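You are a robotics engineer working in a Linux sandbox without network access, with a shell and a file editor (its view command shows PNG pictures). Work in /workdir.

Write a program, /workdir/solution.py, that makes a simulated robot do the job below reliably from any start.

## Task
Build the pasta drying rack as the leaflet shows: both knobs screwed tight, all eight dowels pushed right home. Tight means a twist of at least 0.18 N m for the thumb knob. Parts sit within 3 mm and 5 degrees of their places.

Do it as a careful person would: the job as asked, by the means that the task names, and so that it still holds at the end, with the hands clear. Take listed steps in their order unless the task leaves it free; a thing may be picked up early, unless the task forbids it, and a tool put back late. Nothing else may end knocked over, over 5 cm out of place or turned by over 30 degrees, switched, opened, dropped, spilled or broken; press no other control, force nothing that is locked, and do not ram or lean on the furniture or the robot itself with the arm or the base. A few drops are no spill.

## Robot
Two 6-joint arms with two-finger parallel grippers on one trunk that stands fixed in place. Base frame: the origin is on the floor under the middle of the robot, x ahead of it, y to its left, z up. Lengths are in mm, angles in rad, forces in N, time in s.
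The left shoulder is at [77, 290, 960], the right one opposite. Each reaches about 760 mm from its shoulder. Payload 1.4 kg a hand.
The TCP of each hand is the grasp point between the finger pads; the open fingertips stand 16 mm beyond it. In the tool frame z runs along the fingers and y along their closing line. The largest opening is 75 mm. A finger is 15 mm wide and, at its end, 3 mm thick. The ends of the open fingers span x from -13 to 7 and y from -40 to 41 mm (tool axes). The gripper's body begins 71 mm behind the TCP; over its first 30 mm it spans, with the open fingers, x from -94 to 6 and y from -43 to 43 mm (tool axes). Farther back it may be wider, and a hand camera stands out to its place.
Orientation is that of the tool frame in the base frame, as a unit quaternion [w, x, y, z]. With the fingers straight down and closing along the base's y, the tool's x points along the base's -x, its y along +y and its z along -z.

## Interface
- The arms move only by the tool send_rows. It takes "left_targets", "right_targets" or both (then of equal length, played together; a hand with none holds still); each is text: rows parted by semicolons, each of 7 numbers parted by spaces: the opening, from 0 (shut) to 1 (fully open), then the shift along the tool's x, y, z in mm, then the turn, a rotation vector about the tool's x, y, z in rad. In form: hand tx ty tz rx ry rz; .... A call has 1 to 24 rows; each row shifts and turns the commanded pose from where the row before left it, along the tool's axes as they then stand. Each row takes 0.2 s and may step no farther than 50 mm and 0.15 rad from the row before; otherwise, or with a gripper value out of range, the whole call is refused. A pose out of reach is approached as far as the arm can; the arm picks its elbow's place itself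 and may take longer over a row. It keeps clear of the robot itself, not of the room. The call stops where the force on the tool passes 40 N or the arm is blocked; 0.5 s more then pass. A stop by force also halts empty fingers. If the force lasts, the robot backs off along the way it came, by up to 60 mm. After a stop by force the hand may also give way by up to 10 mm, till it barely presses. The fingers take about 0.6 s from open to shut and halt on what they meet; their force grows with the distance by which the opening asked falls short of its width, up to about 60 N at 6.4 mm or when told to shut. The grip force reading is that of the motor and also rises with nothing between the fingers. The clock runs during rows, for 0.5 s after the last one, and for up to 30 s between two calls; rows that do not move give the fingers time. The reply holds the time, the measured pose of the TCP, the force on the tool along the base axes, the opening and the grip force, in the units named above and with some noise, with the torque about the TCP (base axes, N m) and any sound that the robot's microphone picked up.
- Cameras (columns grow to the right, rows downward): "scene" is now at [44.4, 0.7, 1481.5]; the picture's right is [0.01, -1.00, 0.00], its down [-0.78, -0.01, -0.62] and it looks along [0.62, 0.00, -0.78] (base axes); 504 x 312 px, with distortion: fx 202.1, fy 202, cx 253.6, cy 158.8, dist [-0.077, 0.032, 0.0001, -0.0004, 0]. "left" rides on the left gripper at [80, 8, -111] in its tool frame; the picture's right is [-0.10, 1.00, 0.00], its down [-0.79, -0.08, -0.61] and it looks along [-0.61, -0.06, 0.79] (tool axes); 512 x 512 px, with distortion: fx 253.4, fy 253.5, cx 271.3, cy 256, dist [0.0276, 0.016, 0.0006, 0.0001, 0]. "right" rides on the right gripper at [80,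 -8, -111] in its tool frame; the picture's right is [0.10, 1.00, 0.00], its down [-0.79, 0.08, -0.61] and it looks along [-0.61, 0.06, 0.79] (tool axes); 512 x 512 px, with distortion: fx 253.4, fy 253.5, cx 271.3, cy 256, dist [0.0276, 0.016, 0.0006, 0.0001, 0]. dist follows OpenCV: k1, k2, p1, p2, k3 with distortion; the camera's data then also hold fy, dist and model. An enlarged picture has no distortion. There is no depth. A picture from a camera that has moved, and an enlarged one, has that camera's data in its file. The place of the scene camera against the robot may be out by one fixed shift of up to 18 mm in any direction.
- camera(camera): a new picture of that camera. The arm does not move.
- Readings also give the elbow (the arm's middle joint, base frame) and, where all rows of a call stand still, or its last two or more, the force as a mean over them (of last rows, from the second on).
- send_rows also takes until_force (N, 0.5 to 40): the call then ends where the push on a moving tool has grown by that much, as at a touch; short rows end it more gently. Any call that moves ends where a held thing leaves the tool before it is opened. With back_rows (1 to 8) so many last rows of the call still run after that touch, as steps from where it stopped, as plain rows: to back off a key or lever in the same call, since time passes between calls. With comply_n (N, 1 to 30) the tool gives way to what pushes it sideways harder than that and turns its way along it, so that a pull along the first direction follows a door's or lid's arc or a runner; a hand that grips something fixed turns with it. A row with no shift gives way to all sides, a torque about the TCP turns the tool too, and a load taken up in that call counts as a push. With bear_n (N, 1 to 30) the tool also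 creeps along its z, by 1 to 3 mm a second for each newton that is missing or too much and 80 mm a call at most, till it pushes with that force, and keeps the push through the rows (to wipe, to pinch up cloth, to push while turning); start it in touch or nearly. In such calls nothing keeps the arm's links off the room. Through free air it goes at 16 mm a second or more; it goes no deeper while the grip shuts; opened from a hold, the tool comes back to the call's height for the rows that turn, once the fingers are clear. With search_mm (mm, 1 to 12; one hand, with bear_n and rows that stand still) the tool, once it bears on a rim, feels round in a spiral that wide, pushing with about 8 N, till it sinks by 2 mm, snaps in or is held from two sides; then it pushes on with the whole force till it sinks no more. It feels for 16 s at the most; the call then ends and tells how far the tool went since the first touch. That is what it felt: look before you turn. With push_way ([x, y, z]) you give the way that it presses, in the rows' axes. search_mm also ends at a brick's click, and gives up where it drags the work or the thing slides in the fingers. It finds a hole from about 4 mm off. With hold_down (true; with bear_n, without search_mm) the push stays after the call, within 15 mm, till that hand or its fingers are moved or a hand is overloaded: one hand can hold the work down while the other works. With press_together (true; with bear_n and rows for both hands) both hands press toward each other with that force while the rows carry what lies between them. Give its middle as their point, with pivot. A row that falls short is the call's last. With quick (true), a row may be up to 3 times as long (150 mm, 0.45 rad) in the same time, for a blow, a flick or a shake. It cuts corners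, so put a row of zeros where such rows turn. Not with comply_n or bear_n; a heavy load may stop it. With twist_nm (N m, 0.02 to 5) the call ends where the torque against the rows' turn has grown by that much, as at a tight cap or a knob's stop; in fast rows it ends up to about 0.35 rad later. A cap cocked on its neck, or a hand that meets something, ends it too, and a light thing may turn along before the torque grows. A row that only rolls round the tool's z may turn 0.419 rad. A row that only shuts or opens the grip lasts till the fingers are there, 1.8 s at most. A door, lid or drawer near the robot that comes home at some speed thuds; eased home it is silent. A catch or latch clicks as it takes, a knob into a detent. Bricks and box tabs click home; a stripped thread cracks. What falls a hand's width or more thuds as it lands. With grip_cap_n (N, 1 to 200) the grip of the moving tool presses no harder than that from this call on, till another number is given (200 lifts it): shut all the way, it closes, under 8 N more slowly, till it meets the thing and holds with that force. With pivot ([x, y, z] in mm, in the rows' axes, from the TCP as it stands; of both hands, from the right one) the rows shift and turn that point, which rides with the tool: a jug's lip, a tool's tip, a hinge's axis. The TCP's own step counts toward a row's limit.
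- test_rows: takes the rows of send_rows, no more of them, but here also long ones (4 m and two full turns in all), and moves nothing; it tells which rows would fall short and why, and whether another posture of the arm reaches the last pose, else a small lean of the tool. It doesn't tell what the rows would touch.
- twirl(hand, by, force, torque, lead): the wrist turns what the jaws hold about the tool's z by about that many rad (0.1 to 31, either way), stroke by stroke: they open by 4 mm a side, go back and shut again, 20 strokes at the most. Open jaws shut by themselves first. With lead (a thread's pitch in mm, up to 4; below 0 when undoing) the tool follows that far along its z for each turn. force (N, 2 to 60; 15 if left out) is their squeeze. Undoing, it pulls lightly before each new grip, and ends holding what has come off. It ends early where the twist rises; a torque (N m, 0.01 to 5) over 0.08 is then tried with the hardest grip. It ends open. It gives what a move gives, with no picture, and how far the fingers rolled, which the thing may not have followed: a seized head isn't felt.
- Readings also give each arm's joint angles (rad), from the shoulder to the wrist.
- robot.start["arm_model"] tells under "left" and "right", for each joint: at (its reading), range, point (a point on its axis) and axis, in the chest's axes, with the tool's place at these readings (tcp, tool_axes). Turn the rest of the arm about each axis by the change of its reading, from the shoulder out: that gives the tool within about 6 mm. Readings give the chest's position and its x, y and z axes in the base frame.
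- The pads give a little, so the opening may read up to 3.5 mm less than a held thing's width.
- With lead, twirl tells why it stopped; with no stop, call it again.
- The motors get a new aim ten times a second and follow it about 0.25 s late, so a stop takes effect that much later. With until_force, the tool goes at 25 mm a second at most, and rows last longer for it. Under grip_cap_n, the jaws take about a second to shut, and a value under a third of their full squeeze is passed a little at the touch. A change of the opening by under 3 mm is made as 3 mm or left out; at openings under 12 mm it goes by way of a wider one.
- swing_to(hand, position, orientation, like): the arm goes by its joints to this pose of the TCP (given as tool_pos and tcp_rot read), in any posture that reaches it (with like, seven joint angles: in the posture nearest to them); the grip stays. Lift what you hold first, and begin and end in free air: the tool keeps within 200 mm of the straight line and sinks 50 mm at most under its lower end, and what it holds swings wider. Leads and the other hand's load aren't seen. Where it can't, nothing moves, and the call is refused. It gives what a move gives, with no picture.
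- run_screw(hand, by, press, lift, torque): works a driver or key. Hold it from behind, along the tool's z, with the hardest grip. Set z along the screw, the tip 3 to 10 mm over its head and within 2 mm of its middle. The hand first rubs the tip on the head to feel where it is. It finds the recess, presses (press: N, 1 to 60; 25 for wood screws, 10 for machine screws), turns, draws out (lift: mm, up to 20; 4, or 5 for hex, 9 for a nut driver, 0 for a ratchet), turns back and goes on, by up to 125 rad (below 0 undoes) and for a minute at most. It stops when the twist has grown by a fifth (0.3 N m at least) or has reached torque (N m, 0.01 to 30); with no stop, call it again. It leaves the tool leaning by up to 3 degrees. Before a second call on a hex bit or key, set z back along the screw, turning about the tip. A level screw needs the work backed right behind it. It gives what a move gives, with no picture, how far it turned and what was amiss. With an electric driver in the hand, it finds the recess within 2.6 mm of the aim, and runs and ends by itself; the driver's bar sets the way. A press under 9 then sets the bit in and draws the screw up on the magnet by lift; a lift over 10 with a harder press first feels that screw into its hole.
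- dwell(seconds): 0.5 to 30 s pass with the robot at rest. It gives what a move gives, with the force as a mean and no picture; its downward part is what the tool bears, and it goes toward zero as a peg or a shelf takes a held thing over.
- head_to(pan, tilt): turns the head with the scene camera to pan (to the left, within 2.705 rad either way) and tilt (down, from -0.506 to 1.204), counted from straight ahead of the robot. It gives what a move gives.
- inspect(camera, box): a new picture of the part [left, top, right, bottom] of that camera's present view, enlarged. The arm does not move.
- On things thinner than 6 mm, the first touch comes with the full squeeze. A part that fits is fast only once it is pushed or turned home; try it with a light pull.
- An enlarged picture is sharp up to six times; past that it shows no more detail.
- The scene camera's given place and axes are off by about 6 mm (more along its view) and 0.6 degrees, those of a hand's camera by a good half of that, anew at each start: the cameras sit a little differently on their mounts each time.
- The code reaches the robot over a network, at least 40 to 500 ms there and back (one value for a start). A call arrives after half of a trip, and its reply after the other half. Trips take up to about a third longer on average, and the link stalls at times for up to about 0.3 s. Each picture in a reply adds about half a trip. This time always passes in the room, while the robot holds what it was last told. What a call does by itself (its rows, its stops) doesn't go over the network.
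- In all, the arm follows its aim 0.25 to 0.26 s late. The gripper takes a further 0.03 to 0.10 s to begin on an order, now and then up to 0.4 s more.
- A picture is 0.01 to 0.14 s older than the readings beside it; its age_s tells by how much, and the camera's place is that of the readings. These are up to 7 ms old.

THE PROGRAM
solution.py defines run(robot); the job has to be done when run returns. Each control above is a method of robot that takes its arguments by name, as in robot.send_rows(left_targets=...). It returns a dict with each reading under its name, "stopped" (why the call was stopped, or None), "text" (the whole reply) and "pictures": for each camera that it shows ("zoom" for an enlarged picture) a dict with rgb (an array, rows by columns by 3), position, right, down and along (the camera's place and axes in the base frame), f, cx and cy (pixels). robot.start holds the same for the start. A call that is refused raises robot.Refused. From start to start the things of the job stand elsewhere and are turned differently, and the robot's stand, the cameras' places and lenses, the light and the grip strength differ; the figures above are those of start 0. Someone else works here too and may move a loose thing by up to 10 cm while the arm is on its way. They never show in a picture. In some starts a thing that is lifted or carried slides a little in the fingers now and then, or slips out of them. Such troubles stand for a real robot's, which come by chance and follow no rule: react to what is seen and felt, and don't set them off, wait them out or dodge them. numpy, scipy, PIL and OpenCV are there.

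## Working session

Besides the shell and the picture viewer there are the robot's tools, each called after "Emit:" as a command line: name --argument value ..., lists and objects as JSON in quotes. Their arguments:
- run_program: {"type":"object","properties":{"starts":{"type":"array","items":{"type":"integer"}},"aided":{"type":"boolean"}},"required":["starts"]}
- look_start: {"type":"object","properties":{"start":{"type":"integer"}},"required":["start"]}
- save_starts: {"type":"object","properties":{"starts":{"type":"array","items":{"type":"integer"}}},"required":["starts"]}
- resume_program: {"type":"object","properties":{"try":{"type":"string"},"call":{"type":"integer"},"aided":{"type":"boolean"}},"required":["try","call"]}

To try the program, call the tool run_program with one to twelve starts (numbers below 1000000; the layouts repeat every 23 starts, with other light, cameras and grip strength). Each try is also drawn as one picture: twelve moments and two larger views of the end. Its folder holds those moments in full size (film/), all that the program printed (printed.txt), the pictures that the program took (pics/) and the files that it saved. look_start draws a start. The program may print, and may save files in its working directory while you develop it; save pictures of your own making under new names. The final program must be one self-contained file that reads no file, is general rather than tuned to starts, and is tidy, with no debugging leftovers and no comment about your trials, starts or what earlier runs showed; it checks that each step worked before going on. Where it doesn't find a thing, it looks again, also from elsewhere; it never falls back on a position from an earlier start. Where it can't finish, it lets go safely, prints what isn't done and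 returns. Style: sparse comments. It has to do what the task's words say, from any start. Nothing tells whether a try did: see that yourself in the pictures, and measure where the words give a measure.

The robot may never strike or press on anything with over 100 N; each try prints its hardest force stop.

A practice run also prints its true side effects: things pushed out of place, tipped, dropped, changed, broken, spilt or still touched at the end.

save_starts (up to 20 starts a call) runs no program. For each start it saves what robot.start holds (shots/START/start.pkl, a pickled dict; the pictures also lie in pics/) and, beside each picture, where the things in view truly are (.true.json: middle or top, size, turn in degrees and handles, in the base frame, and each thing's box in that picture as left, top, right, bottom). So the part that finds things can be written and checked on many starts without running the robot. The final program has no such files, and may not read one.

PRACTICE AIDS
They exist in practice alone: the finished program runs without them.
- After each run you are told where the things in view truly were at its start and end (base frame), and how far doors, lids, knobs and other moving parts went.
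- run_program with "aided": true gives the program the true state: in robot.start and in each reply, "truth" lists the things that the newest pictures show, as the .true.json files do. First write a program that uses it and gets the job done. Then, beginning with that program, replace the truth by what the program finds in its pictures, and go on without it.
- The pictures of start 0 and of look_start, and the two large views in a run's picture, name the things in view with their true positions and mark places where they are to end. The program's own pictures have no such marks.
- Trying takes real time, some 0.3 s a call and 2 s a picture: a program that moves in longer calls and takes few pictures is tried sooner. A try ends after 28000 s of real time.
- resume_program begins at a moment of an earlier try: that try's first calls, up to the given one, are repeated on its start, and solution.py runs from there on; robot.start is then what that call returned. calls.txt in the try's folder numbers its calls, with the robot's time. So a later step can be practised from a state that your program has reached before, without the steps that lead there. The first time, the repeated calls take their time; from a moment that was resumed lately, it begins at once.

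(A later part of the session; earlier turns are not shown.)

```bash
cd /workdir; cat src/d_model.py src/e_fit.py
```

```text
from c_picture import *

JOINTS = [0, 1, 3, 4, 5, 6]
FULL_OPEN = 75.0


class Filter:
    """One Kalman filter for the errors of arms, cameras and parts together."""

    def __init__(self):
        self.P, self.owners, self.version = np.zeros((0, 0)), [], 0

    def add(self, owner, sigmas):
        n, m = len(self.P), len(sigmas)
        self.P = np.pad(self.P, (0, m))
        self.P[n:, n:] = np.diag(np.square(sigmas))
        self.owners.append(owner)
        return slice(n, n + m)

    def correct(self, delta):
        for owner in self.owners:
            owner.correct(delta[owner.index])
        self.version += 1

    def snapshot(self):
        return [owner.value.copy() for owner in self.owners]

    def restore(self, values):
        for owner, value in zip(self.owners, values):
            owner.value = value.copy()
        self.version += 1

    def root(self):
        scale = np.sqrt(np.diag(self.P) + 1e-14)
        w, V = np.linalg.eigh(self.P / np.outer(scale, scale))
        return scale[:, None] * V * np.sqrt(np.maximum(w, 0))

    def measure(self, H, residual, sigma):
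        H = np.atleast_2d(H)
        gain = self.P @ H.T @ np.linalg.inv(H @ self.P @ H.T + np.eye(len(H)) * sigma ** 2)
        self.correct(gain @ np.atleast_1d(residual))
        self.P -= gain @ H @ self.P
        self.P = (self.P + self.P.T) / 2


def spread(shifts, degrees):
    return np.r_[np.broadcast_to(shifts, 3), np.broadcast_to(degrees, 3) * DEG]


class Body:
    """A rigid thing whose pose is held relative to what carries it."""

    def __init__(self, filt, parent, local, sigmas, shape=None, name=""):
        self.filter, self.parent, self.value, self.shape, self.name = filt, parent, local.copy(), shape, name
        self.index = filt.add(self, sigmas)
        self.cast = np.zeros(2)
        self.known = True

    def correct(self, d):
        self.value = self.value @ pose(rot(d[3:]), d[:3])

    def pose(self):
        return self.value if self.parent is None else self.parent.pose() @ self.value

    def point(self, *p):
        return apply(self.pose(), p or (0, 0, 0))

    def jacobian(self):
        J = np.zeros((6, len(self.filter.P))) if self.parent is None else self.parent.jacobian()
        J[:, self.index] += adjoint(self.pose())
        return J

    def carried_by(self, other):
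        return self is other or (isinstance(self.parent, Body) and self.parent.carried_by(other)) or self.parent is other

    def attach(self, parent):
        X, P = self.pose(), self.filter.P
        rows = adjoint(inv(X)) @ (self.jacobian() - parent.jacobian())
        P[self.index, :] = rows @ P
        P[:, self.index] = P @ rows.T
        self.parent, self.value = parent, inv(parent.pose()) @ X

    def place(self, parent, local, sigmas):
        """Forgets what was known of its pose."""
        P = self.filter.P
        P[self.index, :] = P[:, self.index] = 0
        P[self.index, self.index] = np.diag(np.square(sigmas))
        self.parent, self.value, self.known = parent, local.copy(), True

    def loosen(self, sigmas, frame=None):
        """Admits that it may have moved; sigmas count in its own axes or in those of a pose in the base frame."""
        A = np.eye(6) if frame is None else adjoint(inv(self.pose()) @ frame)
        self.filter.P[self.index, self.index] += A @ np.diag(np.square(sigmas)) @ A.T

    def pin(self, point, way, level, sigma):
        """Tells the filter where one of its points lies along a direction of what carries it."""
        local_way = self.value[:3, :3].T @ way
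        H = np.zeros(len(self.filter.P))
        H[self.index] = np.r_[local_way, np.cross(point, local_way)]
        self.filter.measure(H, level - apply(self.value, point) @ way, sigma)

    def doubt(self, other, point):
        """Standard deviation of one of its points relative to another body, along the base axes."""
        J = self.jacobian() - other.jacobian()
        H = J[:3] - skew(self.point(*point)) @ J[3:]
        return np.sqrt(np.maximum(np.diag(H @ self.filter.P @ H.T), 0))


FINGER = [
    [(6, 0, 16), (-7, 0, 16), (6, 2.5, 16), (-7, 2.5, 16), (6, 0, -7), (-29, 0, -7), (6, 7.5, -7), (-24, 7.5, -7)],
    [(6, 0, -7), (-29, 0, -7), (6, 7.5, -7), (-24, 7.5, -7), (7, 0, -52), (-62, 0, -52), (7, 23.5, -52), (-55, 23.5, -52)],
    corners((-94, 0, -68), (8, 23.5, -48)),
]
FINGER_BALLS = np.array([
    (3.5, 1.4, 13.5, 2.4), (-4.5, 1.4, 13.5, 2.4), (3, 2, 7, 3), (-3, 2, 7, 3), (-11, 2, 7, 3), (2, 3, -1, 3.8), (-8, 3, -1, 3.8),
    (-18, 3, -1, 3.8), (1, 4.5, -10, 5), (-12, 4.5, -10, 5), (-25, 4.5, -10, 5), (-1, 7, -22, 7.5), (-16, 7, -22, 7.5),
    (-31, 7, -22, 7.5), (-3, 10, -38, 10.5), (-24, 10, -38, 10.5), (-45, 10, -38, 10.5), (-5, 12, -56, 13),
    (-30, 12, -56, 13), (-56, 12, -56, 13), (-82, 12, -58, 13)])
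PALM = ((-94, -46, -101), (9, 46, -58))
HAND_BALLS = np.array(
    [(x, y, z, 15) for x in (-80, -56, -30, -6) for y in (-31, -10, 10, 31) for z in (-73, -88)]
    + [(-44, 0, z, 33) for z in (-115, -140, -166)] + [(x, 0, -119, 8) for x in (0, 15, 30, 45, 60)] + [(86, 0, -119, 22)], float)
MASSES = (1.4, 1.0, 0.45, 0.4, 0.75)
STIFFNESS = np.array([80, 80, 80, 10, 10, 10.0])
FRICTION = 0.6 * DEG


class Arm:
    """Kinematics of one arm, with its joint offsets, sag, base play and a little unexplained wander."""
    WANDER = np.array([0.07, 0.05, 0.05, 0.09, 0.14, 0.2]) * DEG

    def __init__(self, filt, start, side):
        self.filter, self.side, self.sign = filt, side, 1 if side == "right" else -1
        model = start["arm_model"][side]
        chest = pose(orthonormal(np.array(start["chest axes"]).T), start["chest position"])
        self.at, self.range = np.array(model["at"])[JOINTS], np.array(model["range"])[JOINTS]
        self.points = apply(chest, np.array(model["point"])[JOINTS])
        self.axes = unit(np.array(model["axis"])[JOINTS] @ chest[:3, :3].T)
        self.tool = chest @ pose(orthonormal(np.array(model["tool_axes"]).T), model["tcp"])
        self.value = np.r_[np.zeros(11), 0.04 * DEG, 0.3 * DEG, 0.12 * DEG, np.zeros(6)]
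        self.index = filt.add(self, np.r_[5, 5, 5, np.array([0.8, 0.8, 1, 1.5, 1.5, 2, 2, 2, 0.04, 0.3, 0.05]) * DEG, self.WANDER])
        self.measure_links()
        self.q, self.slack, self.width, self.read_pose, self.cached = self.at.copy(), 0.0, FULL_OPEN, self.tool, None
        self.read(start)
        self.aim, self.opening = self.read_pose, min(self.width / FULL_OPEN, 1.0)
        mount = inv(self.tool) @ camera_pose(start["pictures"][side])
        self.camera = Body(filt, self, mount, spread((2.1, 2.1, 3.7), 0.25), name=side)
        self.fingers = Body(filt, self, np.eye(4), spread(0.25, 0), Fingers(), "fingers")
        self.finger_solids = [(s, planes_of(np.array(piece, float) * [1, s, 1])) for piece in FINGER for s in (-1, 1)]

    def stand(self):
        """How far the whole arm is truly shifted and tilted from where its readings put it."""
        return shift(self.value[:3]) @ turn_about(self.points[0], np.r_[self.value[3:5], 0])

    def frames(self, Q):
        """Displacement of each link from its place at the start, for rows of joint angles."""
        Q = np.atleast_2d(Q) - self.at
        G, out = self.stand(), np.empty((len(Q), 6, 4, 4))
        for j in range(6):
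            K, t = skew(self.axes[j]), Q[:, j, None, None]
            step = np.zeros((len(Q), 4, 4))
            step[:, :3, :3] = np.eye(3) + np.sin(t) * K + (1 - np.cos(t)) * (K @ K)
            step[:, :3, 3], step[:, 3, 3] = self.points[j] - step[:, :3, :3] @ self.points[j], 1
            out[:, j] = G = G @ step
        return out

    def fk(self, q):
        return self.frames(q)[0, 5] @ self.tool

    def as_read(self, q):
        """The pose that the robot reckons for these joint angles."""
        return inv(self.stand()) @ self.fk(q)

    def motors_for(self, read_pose):
        return self.ik(self.stand() @ read_pose)[0]

    def joints(self, q):
        G = self.frames(q)[0]
        return np.einsum("jab,jb->ja", G[:, :3, :3], self.points) + G[:, :3, 3], np.einsum("jab,jb->ja", G[:, :3, :3], self.axes)

    def measure_links(self):
        zero = np.array([0, 0, np.pi / 2, 0, np.pi / 2, 0])
        P, A = self.joints(zero)
        X, G = self.fk(zero), self.frames(zero)[0]
        self.base = flat(P[0] * [1, 1, 0], np.arctan2(-A[1][0], A[1][1]))
        wrist = P[5] + A[5] * ((P[4] - P[5]) @ A[5])
        self.wrist_in_tool, self.zero_axes = apply(inv(X), wrist), self.base[:3, :3].T @ X[:3, :3]
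        self.shoulder, elbow, bend, tip = apply(inv(self.base), [P[1], P[2], P[3], wrist])[:, ::2]
        self.links = [np.linalg.norm(elbow - self.shoulder), np.linalg.norm(bend - elbow), np.linalg.norm(tip - bend)]
        self.crank = np.arctan2(*(bend - elbow)[::-1])
        runs = [(1, P[1], P[2], 48, 6), (2, P[2] + EZ * 45, P[3], 44, 6), (3, P[3], P[4], 38, 2)]
        self.link_balls = [(j, apply(inv(G[j]), np.linspace(a, b, n)), r) for j, a, b, r, n in runs]
        self.link_solids = [(1, inv(G[1]), box_planes(P[1] - 48, P[2] + 48)), (2, inv(G[2]), box_planes(P[2] - 45, P[3] + 42)),
                            (3, inv(G[3]), box_planes(P[3] - 36, P[4] + 36))]

    def ik(self, X):
        """Joint angles for tool poses (elbow up), and the least margin to a limit in rad; below 0 if out of reach."""
        X = inv(self.stand() @ self.base) @ np.asarray(X)
        R = X[..., :3, :3]
        W = R @ self.wrist_in_tool + X[..., :3, 3]
        yaw = np.arctan2(W[..., 1], W[..., 0])
        M = R @ self.zero_axes.T
        c, s = np.cos(yaw)[..., None], np.sin(yaw)[..., None]
        ahead, across = c * M[..., 0, :] + s * M[..., 1, :], c * M[..., 1, :] - s * M[..., 0, :]
        dip = np.arctan2(-M[..., 2, 0], ahead[..., 0])
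        x = np.hypot(W[..., 0], W[..., 1]) - self.links[2] * np.cos(dip) - self.shoulder[0]
        z = W[..., 2] + self.links[2] * np.sin(dip) - self.shoulder[1]
        a, b = self.links[:2]
        cosine = (x * x + z * z - a * a - b * b) / (2 * a * b)
        bend = np.arccos(np.clip(cosine, -1, 1))
        upper = np.arctan2(x, z) - np.arctan2(b * np.sin(bend), a + b * np.cos(bend))
        elbow = bend + self.crank
        Q = np.stack([self.sign * yaw, upper, elbow, dip + np.pi / 2 - upper - elbow,
                      np.pi / 2 - self.sign * np.arcsin(np.clip(across[..., 0], -1, 1)),
                      self.sign * np.arctan2(-across[..., 2], across[..., 1])], -1)
        room = np.minimum(Q - self.range[:, 0], self.range[:, 1] - Q)
        room[..., 4] -= 0.1
        return Q, np.minimum(room.min(-1), np.where(cosine < 1, (bend - 0.3) / 2, 0.85 - cosine))

    def torques(self, q, force, point):
        P, A = self.joints(q)
        return (A * np.cross(point - P, force)).sum(1) / 1000

    def error_terms(self, q, load=0.0):
        """The joints' errors are this matrix times the arm's parameters."""
        P, A = self.joints(q)
        centres = np.vstack([(P[1:5] + P[2:6]) / 2, apply(self.fk(q), (-30, 0, -100))])
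        torque = np.array([sum(-0.00981 * MASSES[k] * A[j] @ np.cross(centres[k] - P[j], EZ) for k in range(max(j - 1, 0), 5))
                           for j in range(6)]) + load
        big = np.arange(6) < 3
        return np.c_[np.eye(6), (torque - [0, 8, 6, 0, 0, 0]) * big, torque * ~big, np.eye(6)[0] * self.slack, np.eye(6)]

    def errors(self, q, load=0.0):
        return self.error_terms(q, load) @ self.value[5:]

    def load(self):
        """The torques that the surroundings put on the joints, judged from how far these trail their aim."""
        lag = self.motors_for(self.aim) - self.q
        return -STIFFNESS * (lag - np.clip(lag, -FRICTION, FRICTION))

    def read(self, reply):
        q = np.array(reply[self.side + "_joint angles"])[JOINTS]
        self.slack = np.clip(self.slack - (q[0] - self.q[0]) / (0.2 * DEG) * (abs(q[0] - self.q[0]) > 0.0015), -1, 1)
        moved = np.abs(q - self.q).max()
        if moved > 0.0025:
            self.wander(np.exp(-0.02 - moved / 0.25))
        self.q, self.width = q, reply[self.side + "_grip_width"]
        self.read_pose = pose(from_quaternion(reply[self.side + "_tcp_rot"]), reply[self.side + "_tool_pos"])
        self.cached = None

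    def wander(self, keep, scale=1.0):
        P, part = self.filter.P, slice(self.index.stop - 6, self.index.stop)
        P[part, :] *= keep
        P[:, part] *= keep
        P[part, part] += np.diag((self.WANDER * scale) ** 2 * (1 - keep ** 2))
        self.value[-6:] *= keep
        self.cached = None

    def correct(self, d):
        self.value = self.value + d

    def state(self):
        if self.cached is None:
            self.cached = {"terms": self.error_terms(self.q, self.load()), "rest": inv(self.as_read(self.q)) @ self.read_pose, "version": None}
        if self.cached["version"] != self.filter.version:
            q = self.q + self.cached["terms"] @ self.value[5:]
            self.cached.update(version=self.filter.version, q=q, pose=self.fk(q) @ self.cached["rest"], joints=self.joints(q))
        return self.cached

    def pose(self):
        return self.state()["pose"]

    def true_q(self):
        return self.state()["q"]

    def jacobian(self):
        P, A = self.state()["joints"]
        J = np.zeros((6, len(self.filter.P)))
        J[:, self.index] = np.c_[adjoint(shift(P[0]))[:, :5], np.vstack([np.cross(P, A).T, A.T]) @ self.state()["terms"]]
        return J

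    def solids(self):
        """Convex pieces as (pose, planes, doubt in mm)."""
        X, G = self.pose(), self.frames(self.true_q())[0]
        found = [(X @ shift(0, s * self.width / 2, 0), planes, 1.5) for s, planes in self.finger_solids]
        found += [(X, box_planes(*PALM), 2), (X @ shift(-44, 0, 0), prism(2, -200, -100, 36), 2)]
        return found, [(X, box_planes((-15, -20, -140), (104, 20, -100)), 2)] + [
            (G[j] @ rest, planes, 3) for j, rest, planes in self.link_solids]

    def balls(self, Q, width, load=None):
        """Centres (postures, balls, 3) and radii of balls that cover the arm, the hand and its load."""
        G = self.frames(Q)
        fingers = FINGER_BALLS + [0, width / 2, 0, 0]
        hand = np.vstack([HAND_BALLS, fingers, fingers * [1, -1, 1, 1]] + ([] if load is None else [load]))
        groups = self.link_balls + [(5, apply(self.tool, hand[:, :3]), hand[:, 3])]
        centres = [points @ G[:, j, :3, :3].transpose(0, 2, 1) + G[:, j, None, :3, 3] for j, points, _ in groups]
        return np.concatenate(centres, 1), np.concatenate([np.broadcast_to(r, len(points)) for _, points, r in groups])
from d_model import *

SAMPLE_PX = 7.0


class World:
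    """What is known of the robot and the parts, and how pictures improve it."""

    def __init__(self, start):
        self.filter = Filter()
        self.arms = {side: Arm(self.filter, start, side) for side in ("left", "right")}
        self.head = None
        self.bodies = []
        self.rng = np.random.default_rng(0)

    def add(self, name, shape, parent, local, sigmas):
        self.bodies.append(Body(self.filter, parent, local, sigmas, shape, name))
        return self.bodies[-1]

    def read(self, reply):
        for arm in self.arms.values():
            arm.read(reply)

    def occluders(self, camera, without=None):
        found = [(b.pose(), planes, -0.25) for b in self.bodies if b.known and b is not without for planes in b.shape.solids]
        for arm in self.arms.values():
            hand, rest = arm.solids()
            own = arm.camera is camera
            if arm is not without:
                found += [(X, planes, doubt if own else doubt + 2) for X, planes, doubt in hand + ([] if own else rest)]
        return found

    def hidden(self, eye, P, occluders):
        out = np.zeros(len(P), bool)
        for X, planes, grow in occluders:
            back = inv(X)
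            out |= behind(apply(back, P), apply(back, eye), planes, grow)
        return out

    def samples(self, view, bodies):
        """Visible outline samples of the bodies, with their rows in the filter."""
        camera = view.camera
        eye, C, camera_rows = camera.point(), camera.pose(), camera.jacobian()
        parts = []
        for k, body in enumerate(bodies):
            X = body.pose()
            local_eye = apply(inv(X), eye)
            near = max(min(box_distance(local_eye, np.eye(4), lo, hi) for lo, hi in body.shape.boxes), 90)
            edges = Edges(local_eye, SAMPLE_PX * near / view.f[0])
            body.shape.outline(edges)
            if edges.rows:
                rows = np.vstack(edges.rows)
                rows = np.c_[apply(X, rows[:, :3]), rows[:, 3:6] @ X[:3, :3].T, rows[:, 6:9] @ X[:3, :3].T, rows[:, 9:],
                             np.full(len(rows), k), np.full(len(rows), edges.step)]
                parts.append(rows[view.shows(rows[:, :3])])
        rows = np.vstack(parts + [np.zeros((0, 12))])
        if not bodies[0].shape.exposed:
            rows = rows[~self.hidden(eye, rows[:, :3], self.occluders(camera))]
        P = rows[:, :3]
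        uv, depth = view.project(P)
        along = (view.project(P + rows[:, 3:6] * 0.1)[0] - uv) * 10
        normal = unit(along[:, ::-1] * [-1, 1])
        normal *= np.where(((view.project(P + rows[:, 6:9] * 0.1)[0] - uv) * normal).sum(1) > 0, -1, 1)[:, None]
        slope = np.stack([((view.project(P + e * 0.1)[0] - uv) * normal).sum(1) * 10 for e in np.eye(3)], 1)
        twist_rows, owner = np.c_[slope, np.cross(P, slope)], rows[:, 10].astype(int)
        H = np.zeros((len(P), len(self.filter.P)))
        for k in np.unique(owner):
            H[owner == k] = twist_rows[owner == k] @ (bodies[k].jacobian() - camera_rows)
        sigma = np.hypot(0.3, rows[:, 9] * view.f[0] / depth)
        share = np.minimum(np.linalg.norm(along, axis=1) * rows[:, 11] / SAMPLE_PX, 1)
        return {"uv": uv, "normal": normal, "H": H, "sigma": sigma, "share": share, "owner": owner, "P": P}

    def responses(self, view, bodies, s, reach):
        rise, score = np.zeros((2, len(s["uv"]), 2 * reach + 1), np.float32)
        for k in np.unique(s["owner"]):
            mine = s["owner"] == k
            rise[mine], score[mine] = view.profiles(s["uv"][mine], s["normal"][mine], reach, bodies[k].shape.colour)
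        return rise, score

    def search(self, views, bodies, root):
        """A wide search over the likeliest errors; returns the best one in units of the filter's root."""
        sets = [self.samples(view, bodies) for view in views]
        B = np.vstack([s["H"] for s in sets]) @ root
        if len(B) < 8:
            return np.zeros(len(root))
        share = np.concatenate([s["share"] for s in sets])
        _, size, axes = np.linalg.svd(B * np.sqrt(share / share.sum())[:, None], full_matrices=False)
        axes = axes[:int(np.clip((size > 0.35).sum(), 1, 12))]
        B = B @ axes.T
        typical = np.percentile(np.linalg.norm(B, axis=1), 85)
        if typical < 1.0:
            return np.zeros(len(root))
        reach = int(np.clip(3.2 * typical + 3, 6, 110))
        score = np.vstack([self.responses(view, bodies, s, reach)[1] for view, s in zip(views, sets)])
        score *= (score >= cv2.dilate(score, np.ones((1, 3)))) * share[:, None]
        keep = self.rng.permutation(len(B))[:450]
        B, score, rows = B[keep], score[keep], np.arange(len(keep))
        worth = np.clip(share.sum() / 1.5, 12, 90) / share[keep].sum()
        best, width = np.zeros((1, len(axes))), 1.3
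        for _ in range(9):
            blur = max(typical * width * 0.17, 1.0)
            offsets = np.arange(-int(2.5 * blur), int(2.5 * blur) + 1)
            field = np.zeros_like(score)
            for k in offsets[::max(1, int(blur / 4))]:
                wide = cv2.dilate(score, np.ones((1, max(1, int(blur / 4)) | 1))) if blur >= 8 else score
                np.maximum(field, np.roll(wide, k, 1) * np.float32(np.exp(-0.5 * (k / blur) ** 2)), out=field)
            field[:, [0, -1]] = 0
            step = self.rng.standard_normal((1200, len(axes))) * width * self.rng.uniform(0.3, 1.2, (1200, 1))
            step *= self.rng.random(step.shape) < 0.7
            tried = np.vstack([best, best[self.rng.integers(len(best), size=1200)] + step])
            at = np.clip(tried @ B.T + reach + 0.5, 0, 2 * reach).astype(int)
            merit = field[rows, at].sum(1) * worth - 0.3 * (tried ** 2).sum(1)
            best, width = tried[np.argsort(-merit)[:12]], max(width * 0.62, 0.7 / typical)
        return best[0] @ axes

    def matches(self, view, bodies, reach):
        """Samples with the offset of the nearest good edge and its strength."""
        s = self.samples(view, bodies)
        rise, score = self.responses(view, bodies, s, reach + 1)
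        offsets = np.arange(-reach, reach + 1)
        peak = (rise[:, 1:-1] >= rise[:, :-2]) & (rise[:, 1:-1] > rise[:, 2:])
        merit = peak * score[:, 1:-1] * np.exp(-0.5 * (offsets / np.hypot(0.45 * reach, s["sigma"])[:, None]) ** 2)
        at, rows = merit.argmax(1), np.arange(len(merit))
        a, b, c = rise[rows, at], rise[rows, at + 1], rise[rows, at + 2]
        s["offset"] = offsets[at] + np.clip(0.5 * (a - c) / np.minimum(a - 2 * b + c, -1e-6), -0.5, 0.5)
        s["strength"] = score[rows, at + 1] * (merit[rows, at] > 0)
        return s

    def solve(self, views, bodies):
        root = self.filter.root()
        total = self.search(views, bodies, root)
        self.filter.correct(root @ total)
        for reach, slack in ((5, 1.5), (4, 0.8), (3, 0.3), (3, 0.0)):
            sets = [self.matches(view, bodies, reach) for view in views]
            s = {key: np.concatenate([one[key] for one in sets]) for key in sets[0]}
            B, step = s["H"] @ root, np.zeros(len(root))
            for _ in range(3):
                miss = (s["offset"] - B @ step) / (s["sigma"] + slack)
                weight = 0.12 * s["share"] * np.clip(s["strength"] / 0.5, 0, 1) ** 2 / s["sigma"] ** 2 / (1 + (miss / 1.8) ** 2) ** 2
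                A = np.eye(len(root)) + (B.T * weight) @ B
                step = np.linalg.solve(A, B.T @ (weight * s["offset"]) - total)
            self.filter.correct(root @ step)
            total += step
        good = np.clip((s["strength"] - 0.1) / 0.2, 0, 1) * (np.abs(s["offset"] - B @ step) < 0.8 + 1.3 * s["sigma"])
        seen = np.bincount(s["owner"], s["share"], len(bodies))
        agree = np.bincount(s["owner"], s["share"] * good, len(bodies)) / np.maximum(seen, 1e-6)
        return root @ np.linalg.solve(A, root.T), dict(zip(bodies, zip(agree, seen))), np.linalg.norm(total)

    def fit(self, views, bodies=None, least=0.45):
        """Fits the model to pictures of one moment. Returns (share of outline found, samples in view) for each body."""
        bodies = [b for b in bodies or self.bodies if b.known and b.shape.colour]
        before, report = self.filter.snapshot(), {}
        while bodies:
            P, verdict, self.surprise = self.solve(views, bodies)
            report.update(verdict)
            doubtful = [b for b in bodies if verdict[b][0] < least and verdict[b][1] > 3]
            if not doubtful:
                self.filter.P = P
                break
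            self.filter.restore(before)
            worst = min(verdict[b][0] for b in doubtful)
            bodies = [b for b in bodies if verdict[b][1] > 0 and not (b in doubtful and verdict[b][0] < worst + 0.15)]
        return report
```

```bash
cd /workdir; cat src/f_find.py src/g_motion.py src/h_scene.py
```

```text
from e_fit import *

CELL = 2.0


def patch(xs, ys, z):
    return [(x, y, z) for x in xs for y in ys]


def slab_pattern(length, width, z, clear=5.0):
    """Points on a flat top, and points round it that should be of another colour."""
    xs, ys = np.linspace(3 - length / 2, length / 2 - 3, 9), np.linspace(3 - width / 2, width / 2 - 3, 3)
    sides = patch(xs, (-width / 2 - clear, width / 2 + clear), z)
    return patch(xs, ys, z), sides + patch((-length / 2 - clear, length / 2 + clear), ys, z) * 2


def disc(radius, z, count=12):
    return [(radius * np.cos(t), radius * np.sin(t), z) for t in np.arange(count) * 2 * np.pi / count]


POST_PATTERN = [(x, 0, z) for x in (-9, 0) for z in (26, 38, 50, 62)], [(0, y, z) for y in (-23, 23) for z in (26, 38, 50)]
HOLDER_PATTERN = patch((-15,), (-12, 0, 12), 10) + patch((-8, 0), (-14, 14), 15)
KNOB_PATTERN = disc(13, 10), disc(24, 9)
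KNOB_TOP = disc(7, 16, 6)


class Survey:
    """Pictures of the work area laid out as maps seen from above, to be searched for patterns."""

    def __init__(self, world, views, board):
        self.world, self.views, self.frame = world, views, board.pose()
        self.origin = -BOARD[:2] / 2 - [130, 90]
        self.shape = tuple(((BOARD[:2] + [220, 180]) / CELL).astype(int))
        self.maps = {}

    def layer(self, colour, z):
        if (colour, z) not in self.maps:
            grid = np.stack(np.indices(self.shape), -1) * CELL + self.origin
            P = apply(self.frame, np.dstack([grid, np.full(self.shape, z)]))
            total, count = np.zeros((2,) + self.shape, np.float32)
            for view in self.views:
                shown = view.shows(P, 1) * view.f[0] ** 4
                total += shown * likeness(view.sample(view.project(P)[0]), colour, view.camera.cast)
                count += shown
            self.maps[colour, z] = total / np.maximum(count, 1e-6)
        return self.maps[colour, z]

    def mean(self, colour, points, yaw):
        total = np.zeros(self.shape, np.float32)
        for x, y, z in np.array(points) @ rot(EZ * yaw).T:
            move = np.float32([[1, 0, -round(y / CELL)], [0, 1, -round(x / CELL)]])
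            total += cv2.warpAffine(self.layer(colour, round(z)), move, self.shape[::-1], flags=cv2.INTER_NEAREST)
        return total / len(points)

    def without(self, X, half):
        """A penalty on a rectangle round a pose."""
        grid = np.stack(np.indices(self.shape), -1) * CELL + self.origin
        return -9.0 * (np.abs((grid - X[:2, 3]) @ X[:2, :2]) < half).all(-1)

    def search(self, colour, inside, outside, yaws=(0.0,), count=1, apart=25.0, bonus=None):
        """The best places as (score, pose on the board)."""
        scores = np.array([self.mean(colour, inside, yaw) - self.mean(colour, outside, yaw) for yaw in yaws])
        best = scores.max(0) + (0 if bonus is None else bonus)
        grid, found = np.stack(np.indices(self.shape), -1) * CELL + self.origin, []
        for _ in range(count):
            at = np.unravel_index(best.argmax(), self.shape)
            X = flat(np.r_[grid[at], 0], yaws[scores[:, at[0], at[1]].argmax()])
            found.append((float(best[at]), X))
            span = np.abs(np.array(inside)).max(0)[:2] + apart
            best[(np.abs((grid - grid[at]) @ X[:2, :2]) < span).all(-1)] = -9
        return found


def find_board(view):
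    """The board's pose from its blue outline; its known size gives the height."""
    blue = (likeness(cv2.blur(view.rgb, (3, 3)), "blue", view.camera.cast) > 0.5).astype(np.uint8)
    blue = cv2.morphologyEx(blue, cv2.MORPH_OPEN, np.ones((2, 2)))
    count, labels, stats, _ = cv2.connectedComponentsWithStats(blue)
    if count < 2 or stats[1:, 4].max() < 800:
        return None
    eye = view.camera.point()
    level = eye[2] - 700
    clouds = {k: view.on_level(np.argwhere(labels == k)[:, ::-1], level)[:, :2]
              for k in range(1, count) if stats[k, 4] > 0.1 * stats[1:, 4].max()}
    main = clouds[1 + stats[1:, 4].argmax()].mean(0)
    cloud = np.vstack([c for c in clouds.values() if (np.abs(c.mean(0) - main) < BOARD[:2] * [0.5, 0.8]).all()])
    centre, size, angle = cv2.minAreaRect(cloud.astype(np.float32))
    if abs(max(size) / max(min(size), 1) / (BOARD[1] / BOARD[0]) - 1) > 0.12:
        return None
    place = eye + (np.r_[centre, level] - eye) * BOARD[1] / max(size)
    return flat(place, wrap(angle * DEG + (np.pi / 2 if size[0] > size[1] else 0), np.pi))
from f_find import *

JOINT_COST = np.array([450, 450, 330, 200, 170, 110.0])
TRUNK = (np.array([-200, -190, 0.0]), np.array([110, 190, 1500.0]))


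class Trouble(Exception):
    """A step did not work out."""


class Room:
    """What one arm has to keep clear of."""

    def __init__(self, world, board, arm, ignore=(), width=None, keep_off=None):
        self.arm, self.width = arm, arm.width if width is None else width
        known = [b for b in world.bodies if b.known and b not in ignore]
        load = lambda a: np.vstack([np.zeros((0, 4))] + [
            np.c_[apply(inv(a.pose()) @ b.pose(), b.shape.balls()[:, :3]), b.shape.balls()[:, 3]] for b in known if b.carried_by(a)])
        self.load = load(arm)
        loose = [b for b in known if not any(b.carried_by(a) for a in world.arms.values())]
        self.boxes = [(b.pose(), lo, hi) for b in loose for lo, hi in b.shape.boxes] + [(np.eye(4), *TRUNK)]
        if board is not None:
            B, edge = board.pose(), BOARD[1] / 2 + 10
            self.boxes += [(B, np.array(lo, float), np.array(hi, float)) for lo, hi in (
                ((-280, -900, -60), (900, 900, -BOARD[2])), ((240, -900, -60), (900, 900, 330)),
                ((-200, edge, -60), (900, 900, 45)), ((-200, -900, -60), (900, -edge, 45)))]
        other = next(a for a in world.arms.values() if a is not arm)
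        postures = [other.true_q()] + [other.ik(X)[0] for X in keep_off or ()]
        centres, radii = other.balls(postures, other.width, load(other))
        self.other = centres.reshape(-1, 3), np.tile(radii, len(postures)) + 4

    def clearance(self, Q):
        centres, radii = self.arm.balls(Q, self.width, self.load)
        low, high = centres.min((0, 1)) - 110, centres.max((0, 1)) + 110
        least = np.full(len(centres), 60.0)
        for X, lo, hi in self.boxes:
            box = apply(X, corners(lo, hi))
            if (box.max(0) > low).all() and (box.min(0) < high).all():
                least = np.minimum(least, (box_distance(centres, X, lo, hi) - radii).min(1))
        near = ((self.other[0] > low - 50) & (self.other[0] < high + 50)).all(1)
        if near.any():
            there, size = self.other[0][near], self.other[1][near]
            for k in range(0, len(centres), 64):
                apart = cdist(centres[k:k + 64].reshape(-1, 3), there) - size
                least[k:k + 64] = np.minimum(least[k:k + 64], (apart.min(1).reshape(-1, len(radii)) - radii).min(1))
        return least

    def route(self, start, goal, rng, wanted=22.0):
        """Way points in joint space: a lazy shortest path through postures drawn between the two."""
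        arm, ends = self.arm, np.array([start, goal])
        at_ends = self.clearance(ends)
        length = lambda d: np.linalg.norm(d * JOINT_COST, axis=-1)

        def free(Q):
            need = np.min([np.minimum(c - 1.5 + 0.12 * length(Q - q), wanted) for c, q in zip(at_ends, ends)], 0)
            return self.clearance(Q) >= need

        def passable(a, b):
            Q = np.linspace(a, b, int(length(b - a) / 14) + 2)
            return free(Q[::4]).all() and free(Q).all()

        if passable(start, goal):
            return ends
        for count, scatter in ((50, 0.2), (120, 0.35), (200, 0.5)):
            lifted = [arm.ik(shift(0, 0, up) @ arm.fk(q) @ shift(0, 0, -back))
                      for q in ends for up in (0, 30, 70, 130, 200) for back in (0, 50, 120) if up or back]
            t = rng.random((count, 1))
            Q = start + (goal - start) * t + rng.standard_normal((count, 6)) * scatter - [0, 0.7 * scatter, 0, 0, 0, 0]
            Q = np.vstack([q for q, margin in lifted if margin > 0.03] + [Q])
            Q = Q[(np.abs(arm.ik(arm.frames(Q)[:, 5] @ arm.tool)[0] - Q).max(1) < 0.01)
                  & (arm.ik(arm.frames(Q)[:, 5] @ arm.tool)[1] > 0.05)]
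            Q = np.vstack([ends, Q[free(Q)]])
            cost, checked = length(Q[:, None] - Q[None]) + 40, set()
            for _ in range(250):
                far, before = dijkstra(cost, indices=0, return_predecessors=True)
                if not np.isfinite(far[1]):
                    break
                path = [1]
                while path[0]:
                    path.insert(0, before[path[0]])
                for i, j in zip(path, path[1:]):
                    if (i, j) not in checked and not passable(Q[i], Q[j]):
                        cost[i, j] = cost[j, i] = np.inf
                        break
                    checked.add((i, j))
                else:
                    return Q[path]
        if wanted > 10:
            return self.route(start, goal, rng, 8.0)
        raise Trouble(f"no clear way for the {arm.side} arm")


class Driver:
    """Moves the arms in terms of where the hands truly are, and takes pictures."""

    def __init__(self, robot):
        self.robot, self.world, self.reply = robot, World(robot.start), robot.start
        self.left, self.right = self.world.arms["left"], self.world.arms["right"]
        self.board, self.frames = None, {side: robot.start["pictures"][side] for side in ("left", "right", "scene")}

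    def call(self, name, **arguments):
        reply = getattr(self.robot, name)(**arguments)
        if "left_tool_pos" in reply:
            self.reply = reply
            self.world.read(reply)
        return reply

    def other(self, arm):
        return self.left if arm is self.right else self.right

    def room(self, arm, **options):
        return Room(self.world, self.board, arm, **options)

    def force(self, arm):
        return np.array(self.reply.get(arm.side + "_mean force") or self.reply[arm.side + "_ft_force"])

    def play(self, aims, **options):
        """Sends aims, one to a row, for one or both arms. Returns why the robot stopped, if it did."""
        for first in range(0, max(map(len, aims.values())), 24):
            targets, last = {}, {}
            for arm, poses in aims.items():
                rows, last[arm] = [], arm.aim
                for X in poses[first:first + 24]:
                    step = inv(last[arm]) @ X
                    rows.append(" ".join(f"{v:.5f}" for v in (arm.opening, *step[:3, 3], *rotvec(step[:3, :3]))))
                    last[arm] = X
                targets[arm.side + "_targets"] = ";".join(rows)
            stopped = self.call("send_rows", **targets, **options)["stopped"]
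            for arm in aims:
                arm.aim = arm.read_pose if stopped or "bear_n" in options else last[arm]
            if stopped:
                return stopped
        return None

    def effort(self, arm, q, pushes=()):
        """Joint torques that bear what the hand holds and give these (force, point) pushes."""
        move = arm.fk(q) @ inv(arm.pose())
        weights = [(EZ * b.shape.weight, apply(move, b.point(*b.shape.middle))) for b in self.world.bodies if b.parent is arm]
        return sum((arm.torques(q, force, point) for force, point in weights + list(pushes)), np.zeros(6))

    def offset(self, arm, q, pushes=()):
        effort = self.effort(arm, q, pushes)
        return effort / STIFFNESS - arm.errors(q, -effort)

    def aim_for(self, arm, X, pushes=()):
        """The pose to ask for so that the hand truly gets to X and pushes there."""
        q, _ = arm.ik(X)
        return arm.as_read(q + self.offset(arm, q, pushes)) @ inv(arm.fk(q)) @ X

    def steps(self, A, B, pace, turn=0.13):
        d, w = gap(A, B)
        n = int(max(1, np.ceil(np.linalg.norm(d) / pace), np.ceil(np.linalg.norm(w) / turn)))
        return [between(A, B, (k + 1) / n) for k in range(n)]

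    def line(self, arm, X, pace=25.0, **options):
        return self.play({arm: self.steps(arm.aim, self.aim_for(arm, X), pace)}, **options)

    def nudge(self, arm, d, w=(0, 0, 0), pace=10.0, **options):
        """Moves the aim by a shift and a turn in base axes."""
        X = arm.pose()
        step = inv(X) @ pose(rot(w) @ X[:3, :3], X[:3, 3] + d)
        return self.play({arm: self.steps(arm.aim, arm.aim @ step, pace)}, **options)

    def settle(self, arm, X, within=0.7, point=(0, 0, 0), tries=4):
        """Works off what friction leaves between the hand and X; point is the place in the hand that matters."""
        for _ in range(tries):
            d, w = gap(arm.pose(), X)
            if np.linalg.norm(apply(X, point) - apply(arm.pose(), point)) < within and np.linalg.norm(w) < 0.8 * DEG * within:
                return
            if np.linalg.norm(d) > 12:
                raise Trouble(f"the {arm.side} hand is held up")
            self.nudge(arm, d * 0.9, w * 0.9)

    def travel(self, arm, X, opening=None, ignore=(), pace=42.0):
        goal, margin = arm.ik(X)
        if margin < -0.02:
            raise Trouble(f"out of the {arm.side} arm's reach")
        arm.opening = arm.opening if opening is None else opening / FULL_OPEN
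        room = self.room(arm, ignore=ignore, width=max(arm.width, opening or 0))
        way = room.route(arm.true_q(), goal, self.world.rng)
        Q = np.vstack([np.linspace(a, b, 60) for a, b in zip(way, way[1:])])
        poses = inv(arm.stand()) @ arm.frames(Q + np.linspace(self.offset(arm, Q[0]), self.offset(arm, Q[-1]), len(Q)))[:, 5] @ arm.tool
        poses[0] = arm.aim
        moves = [gap(A, B) for A, B in zip(poses, poses[1:])]
        done = np.r_[0, np.cumsum([max(np.linalg.norm(d) / pace, np.linalg.norm(w) / 0.135) for d, w in moves])]
        n = int(np.ceil(done[-1] + 1.2))
        speeds = np.ones(n)
        speeds[[0, -1]] = 0.4
        marks = np.interp(np.cumsum(speeds) / speeds.sum() * done[-1], done, np.arange(len(done)))
        aims = [between(poses[min(int(m), len(poses) - 2)], poses[min(int(m), len(poses) - 2) + 1], m - min(int(m), len(poses) - 2))
                for m in marks]
        stopped = self.play({arm: aims})
        if stopped or np.linalg.norm(gap(arm.pose(), X)[0]) > 20:
            raise Trouble(f"the {arm.side} arm did not arrive: {stopped}")

    def grip(self, arm, width, **options):
        arm.opening = width / FULL_OPEN
        return self.play({arm: [arm.aim]}, **options)

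    def view(self, camera, points=None, border=25.0):
        """A picture, enlarged round the points if there are any; None if they lie outside it."""
        if points is None:
            self.frames[camera.name] = picture = self.call("camera", camera=camera.name)["pictures"][camera.name]
        else:
            whole = View(self.frames[camera.name], camera)
            uv, depth = whole.project(np.atleast_2d(points))
            if depth.min() < 20 or not whole.shows(np.atleast_2d(points)).any():
                return None
            uv = np.clip(uv, 0, whole.size)
            need = uv.max(0) - uv.min(0) + 2 * border * whole.f[0] / depth.min()
            half = whole.size / 2 * np.clip((need / whole.size).max(), 1 / 6, 1)
            middle = np.clip((uv.max(0) + uv.min(0)) / 2, half, whole.size - half)
            box = [int(round(v)) for v in np.r_[middle - half, middle + half]]
            picture = self.call("inspect", camera=camera.name, box=box)["pictures"]["zoom"]
        return View(picture, camera)
from g_motion import *

ON_BOARD = spread((5, 5, 0.15), (0.06, 0.06, 3))
MAY_TILT = spread((5, 5, 2), (2, 0.8, 3))


class Scene(Driver):
    """Finds the parts and learns the errors of the arms and cameras."""

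    def park(self, arm):
        s = -arm.sign
        self.travel(arm, pose(tool_axes(-s * 10 * DEG, 70 * DEG), (270, s * 480, 1000)))

    def overview(self):
        """Enlarged pictures from the head that together cover the work area."""
        B = self.board.pose()
        tiles = [corners((-250, y - 170, 0), (170, y + 170, 0)) for y in (-300, 0, 300)]
        return [v for v in (self.view(self.world.head, apply(B, tile), 5) for tile in tiles) if v]

    def find_work_board(self):
        for pan, tilt in ((0.0, 0.95), (0.3, 0.95), (-0.3, 0.95), (0.0, 0.7), (0.0, 1.15)):
            self.call("head_to", pan=pan, tilt=tilt)
            picture = self.frames["scene"] = self.call("camera", camera="scene")["pictures"]["scene"]
            if self.world.head is None:
                self.world.head = Body(self.world.filter, None, np.eye(4), np.zeros(6), name="scene")
            self.world.head.place(None, camera_pose(picture), spread((11, 11, 14), 0.45))
            view = View(picture, self.world.head)
            cast = colour_cast(view.rgb)
            if cast is None:
                continue
            view.camera.cast = cast
            X = find_board(view)
            if X is not None and view.shows(apply(X, Board().corners), 8).all():
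                self.board = self.world.add("board", Board(), None, X, spread(18, (0.02, 0.02, 1.2)))
                return
        raise Trouble("the work board was not found")

    def find_parts(self):
        views = self.overview()
        self.world.fit(views)
        survey, add = Survey(self.world, views, self.board), self.world.add
        half_turn = np.arange(-90, 90, 3.0) * DEG
        (score, X), = survey.search("red", *slab_pattern(250, 120, 20), half_turn)
        self.foot = add("foot", Foot(), self.board, X @ shift(0, 0, FOOT[2] / 2), ON_BOARD)
        (score, X), = survey.search("red", *slab_pattern(240, 44, 30, 9), half_turn, bonus=survey.without(X, FOOT[:2] / 2))
        self.beam = add("beam", Beam(), self.board, X @ shift(0, 0, BEAM[2] / 2), ON_BOARD)
        self.posts, self.dowels, self.knobs = [], [], []
        taken = 0
        for score, X in survey.search("wood", *POST_PATTERN, count=2, bonus=survey.mean("dark", HOLDER_PATTERN, 0)):
            holder = add("holder", Holder(), self.board, X, spread((5, 5, 0), (0, 0, 1)))
            self.posts.append(add("post", Post(), holder, np.eye(4), spread((0.4, 0.4, 0.1), (0.6, 0.6, 1))))
            taken = taken + survey.without(X, (30, 30))
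        for score, X in survey.search("wood", *slab_pattern(150, 12, 15, 8), half_turn, count=8, apart=12):
            rest = add("rest", Rest(), self.board, X, spread((5, 5, 0), (0, 0, 2)))
            self.dowels.append(add("dowel", Dowel(), rest, shift(0, 0, DOWEL_REST), spread((0.5, 0.5, 0.2), (0, 0.1, 0.2))))
            taken = taken + survey.without(X, (70, 30))
        plain = np.maximum(survey.mean("grey", KNOB_TOP, 0), survey.mean("dark", KNOB_TOP, 0))
        for score, X in survey.search("dark", *KNOB_PATTERN, count=2, apart=14, bonus=taken + 0.5 * plain):
            self.knobs.append(add("knob", Knob(), self.board, X, spread((5, 5, 0.15), (0.1, 0.1, 0))))
        for body in self.world.bodies:
            if body.shape.colour and body is not self.board:
                self.world.fit(views, [body])

    def vantage(self, arm, points, azimuth, elevation, distance=260.0, roll=0.0, keep_off=None):
        """Brings a hand's camera to the clear place nearest to the wish (in degrees and mm) that shows the points."""
        points = np.atleast_2d(points)
        steps = (range(-48, 49, 12), range(-24, 25, 8), (-40, 0, 40, 90, 150), (-40, -20, 0, 20, 40))
        away = np.stack(np.meshgrid(*steps), -1).reshape(-1, 4)
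        wish = away[np.argsort(np.linalg.norm(away * (1, 1.3, 0.25, 0.5), axis=1))] + (azimuth, elevation + 90, distance, roll)
        sight = Rotation.from_euler("ZYZ", wish[:, [0, 1, 3]], degrees=True).as_matrix()
        eyes = points.mean(0) - sight[:, :, 2] * wish[:, 2:3]
        X = np.tile(np.eye(4), (len(wish), 1, 1))
        X[:, :3, :3] = sight @ rot(EY * 17 * DEG)
        X[:, :3, 3] = eyes - X[:, :3, :3] @ arm.camera.value[:3, 3]
        Q, margin = arm.ik(X)
        good = np.flatnonzero(margin > 0.08)[:400]
        if len(good):
            good = good[self.room(arm, keep_off=keep_off).clearance(Q[good]) > 28]
        occluders = self.world.occluders(arm.camera, arm)
        for k in good[:60]:
            if self.world.hidden(eyes[k], points + unit(eyes[k] - points) * 20, occluders).mean() < 0.3:
                self.travel(arm, X[k])
                return True
        return False

    def look(self, points, cameras, border=25.0, bodies=None):
        """Fits the model to enlarged pictures of the points from each camera that shows them."""
        views = [v for v in (self.view(camera, points, border) for camera in cameras) if v]
        return self.world.fit(views, bodies) if views else {}

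    def calibrate(self, arm):
        target = self.board.point(0, -arm.sign * 60, 35)
        for azimuth, elevation, distance, roll in ((20, 50, 400, 0), (70, 30, 330, 45), (-5, 25, 330, -45), (50, 65, 290, -50),
                                                   (15, 55, 290, 60)):
            if self.vantage(arm, target, arm.sign * azimuth, elevation, distance, arm.sign * roll):
                view = self.view(arm.camera)
                cast = colour_cast(view.rgb)
                if cast is not None and not arm.camera.cast.any():
                    arm.camera.cast = cast
                self.world.fit([view], [arm.fingers], 0.75)
                self.world.fit([view])
```

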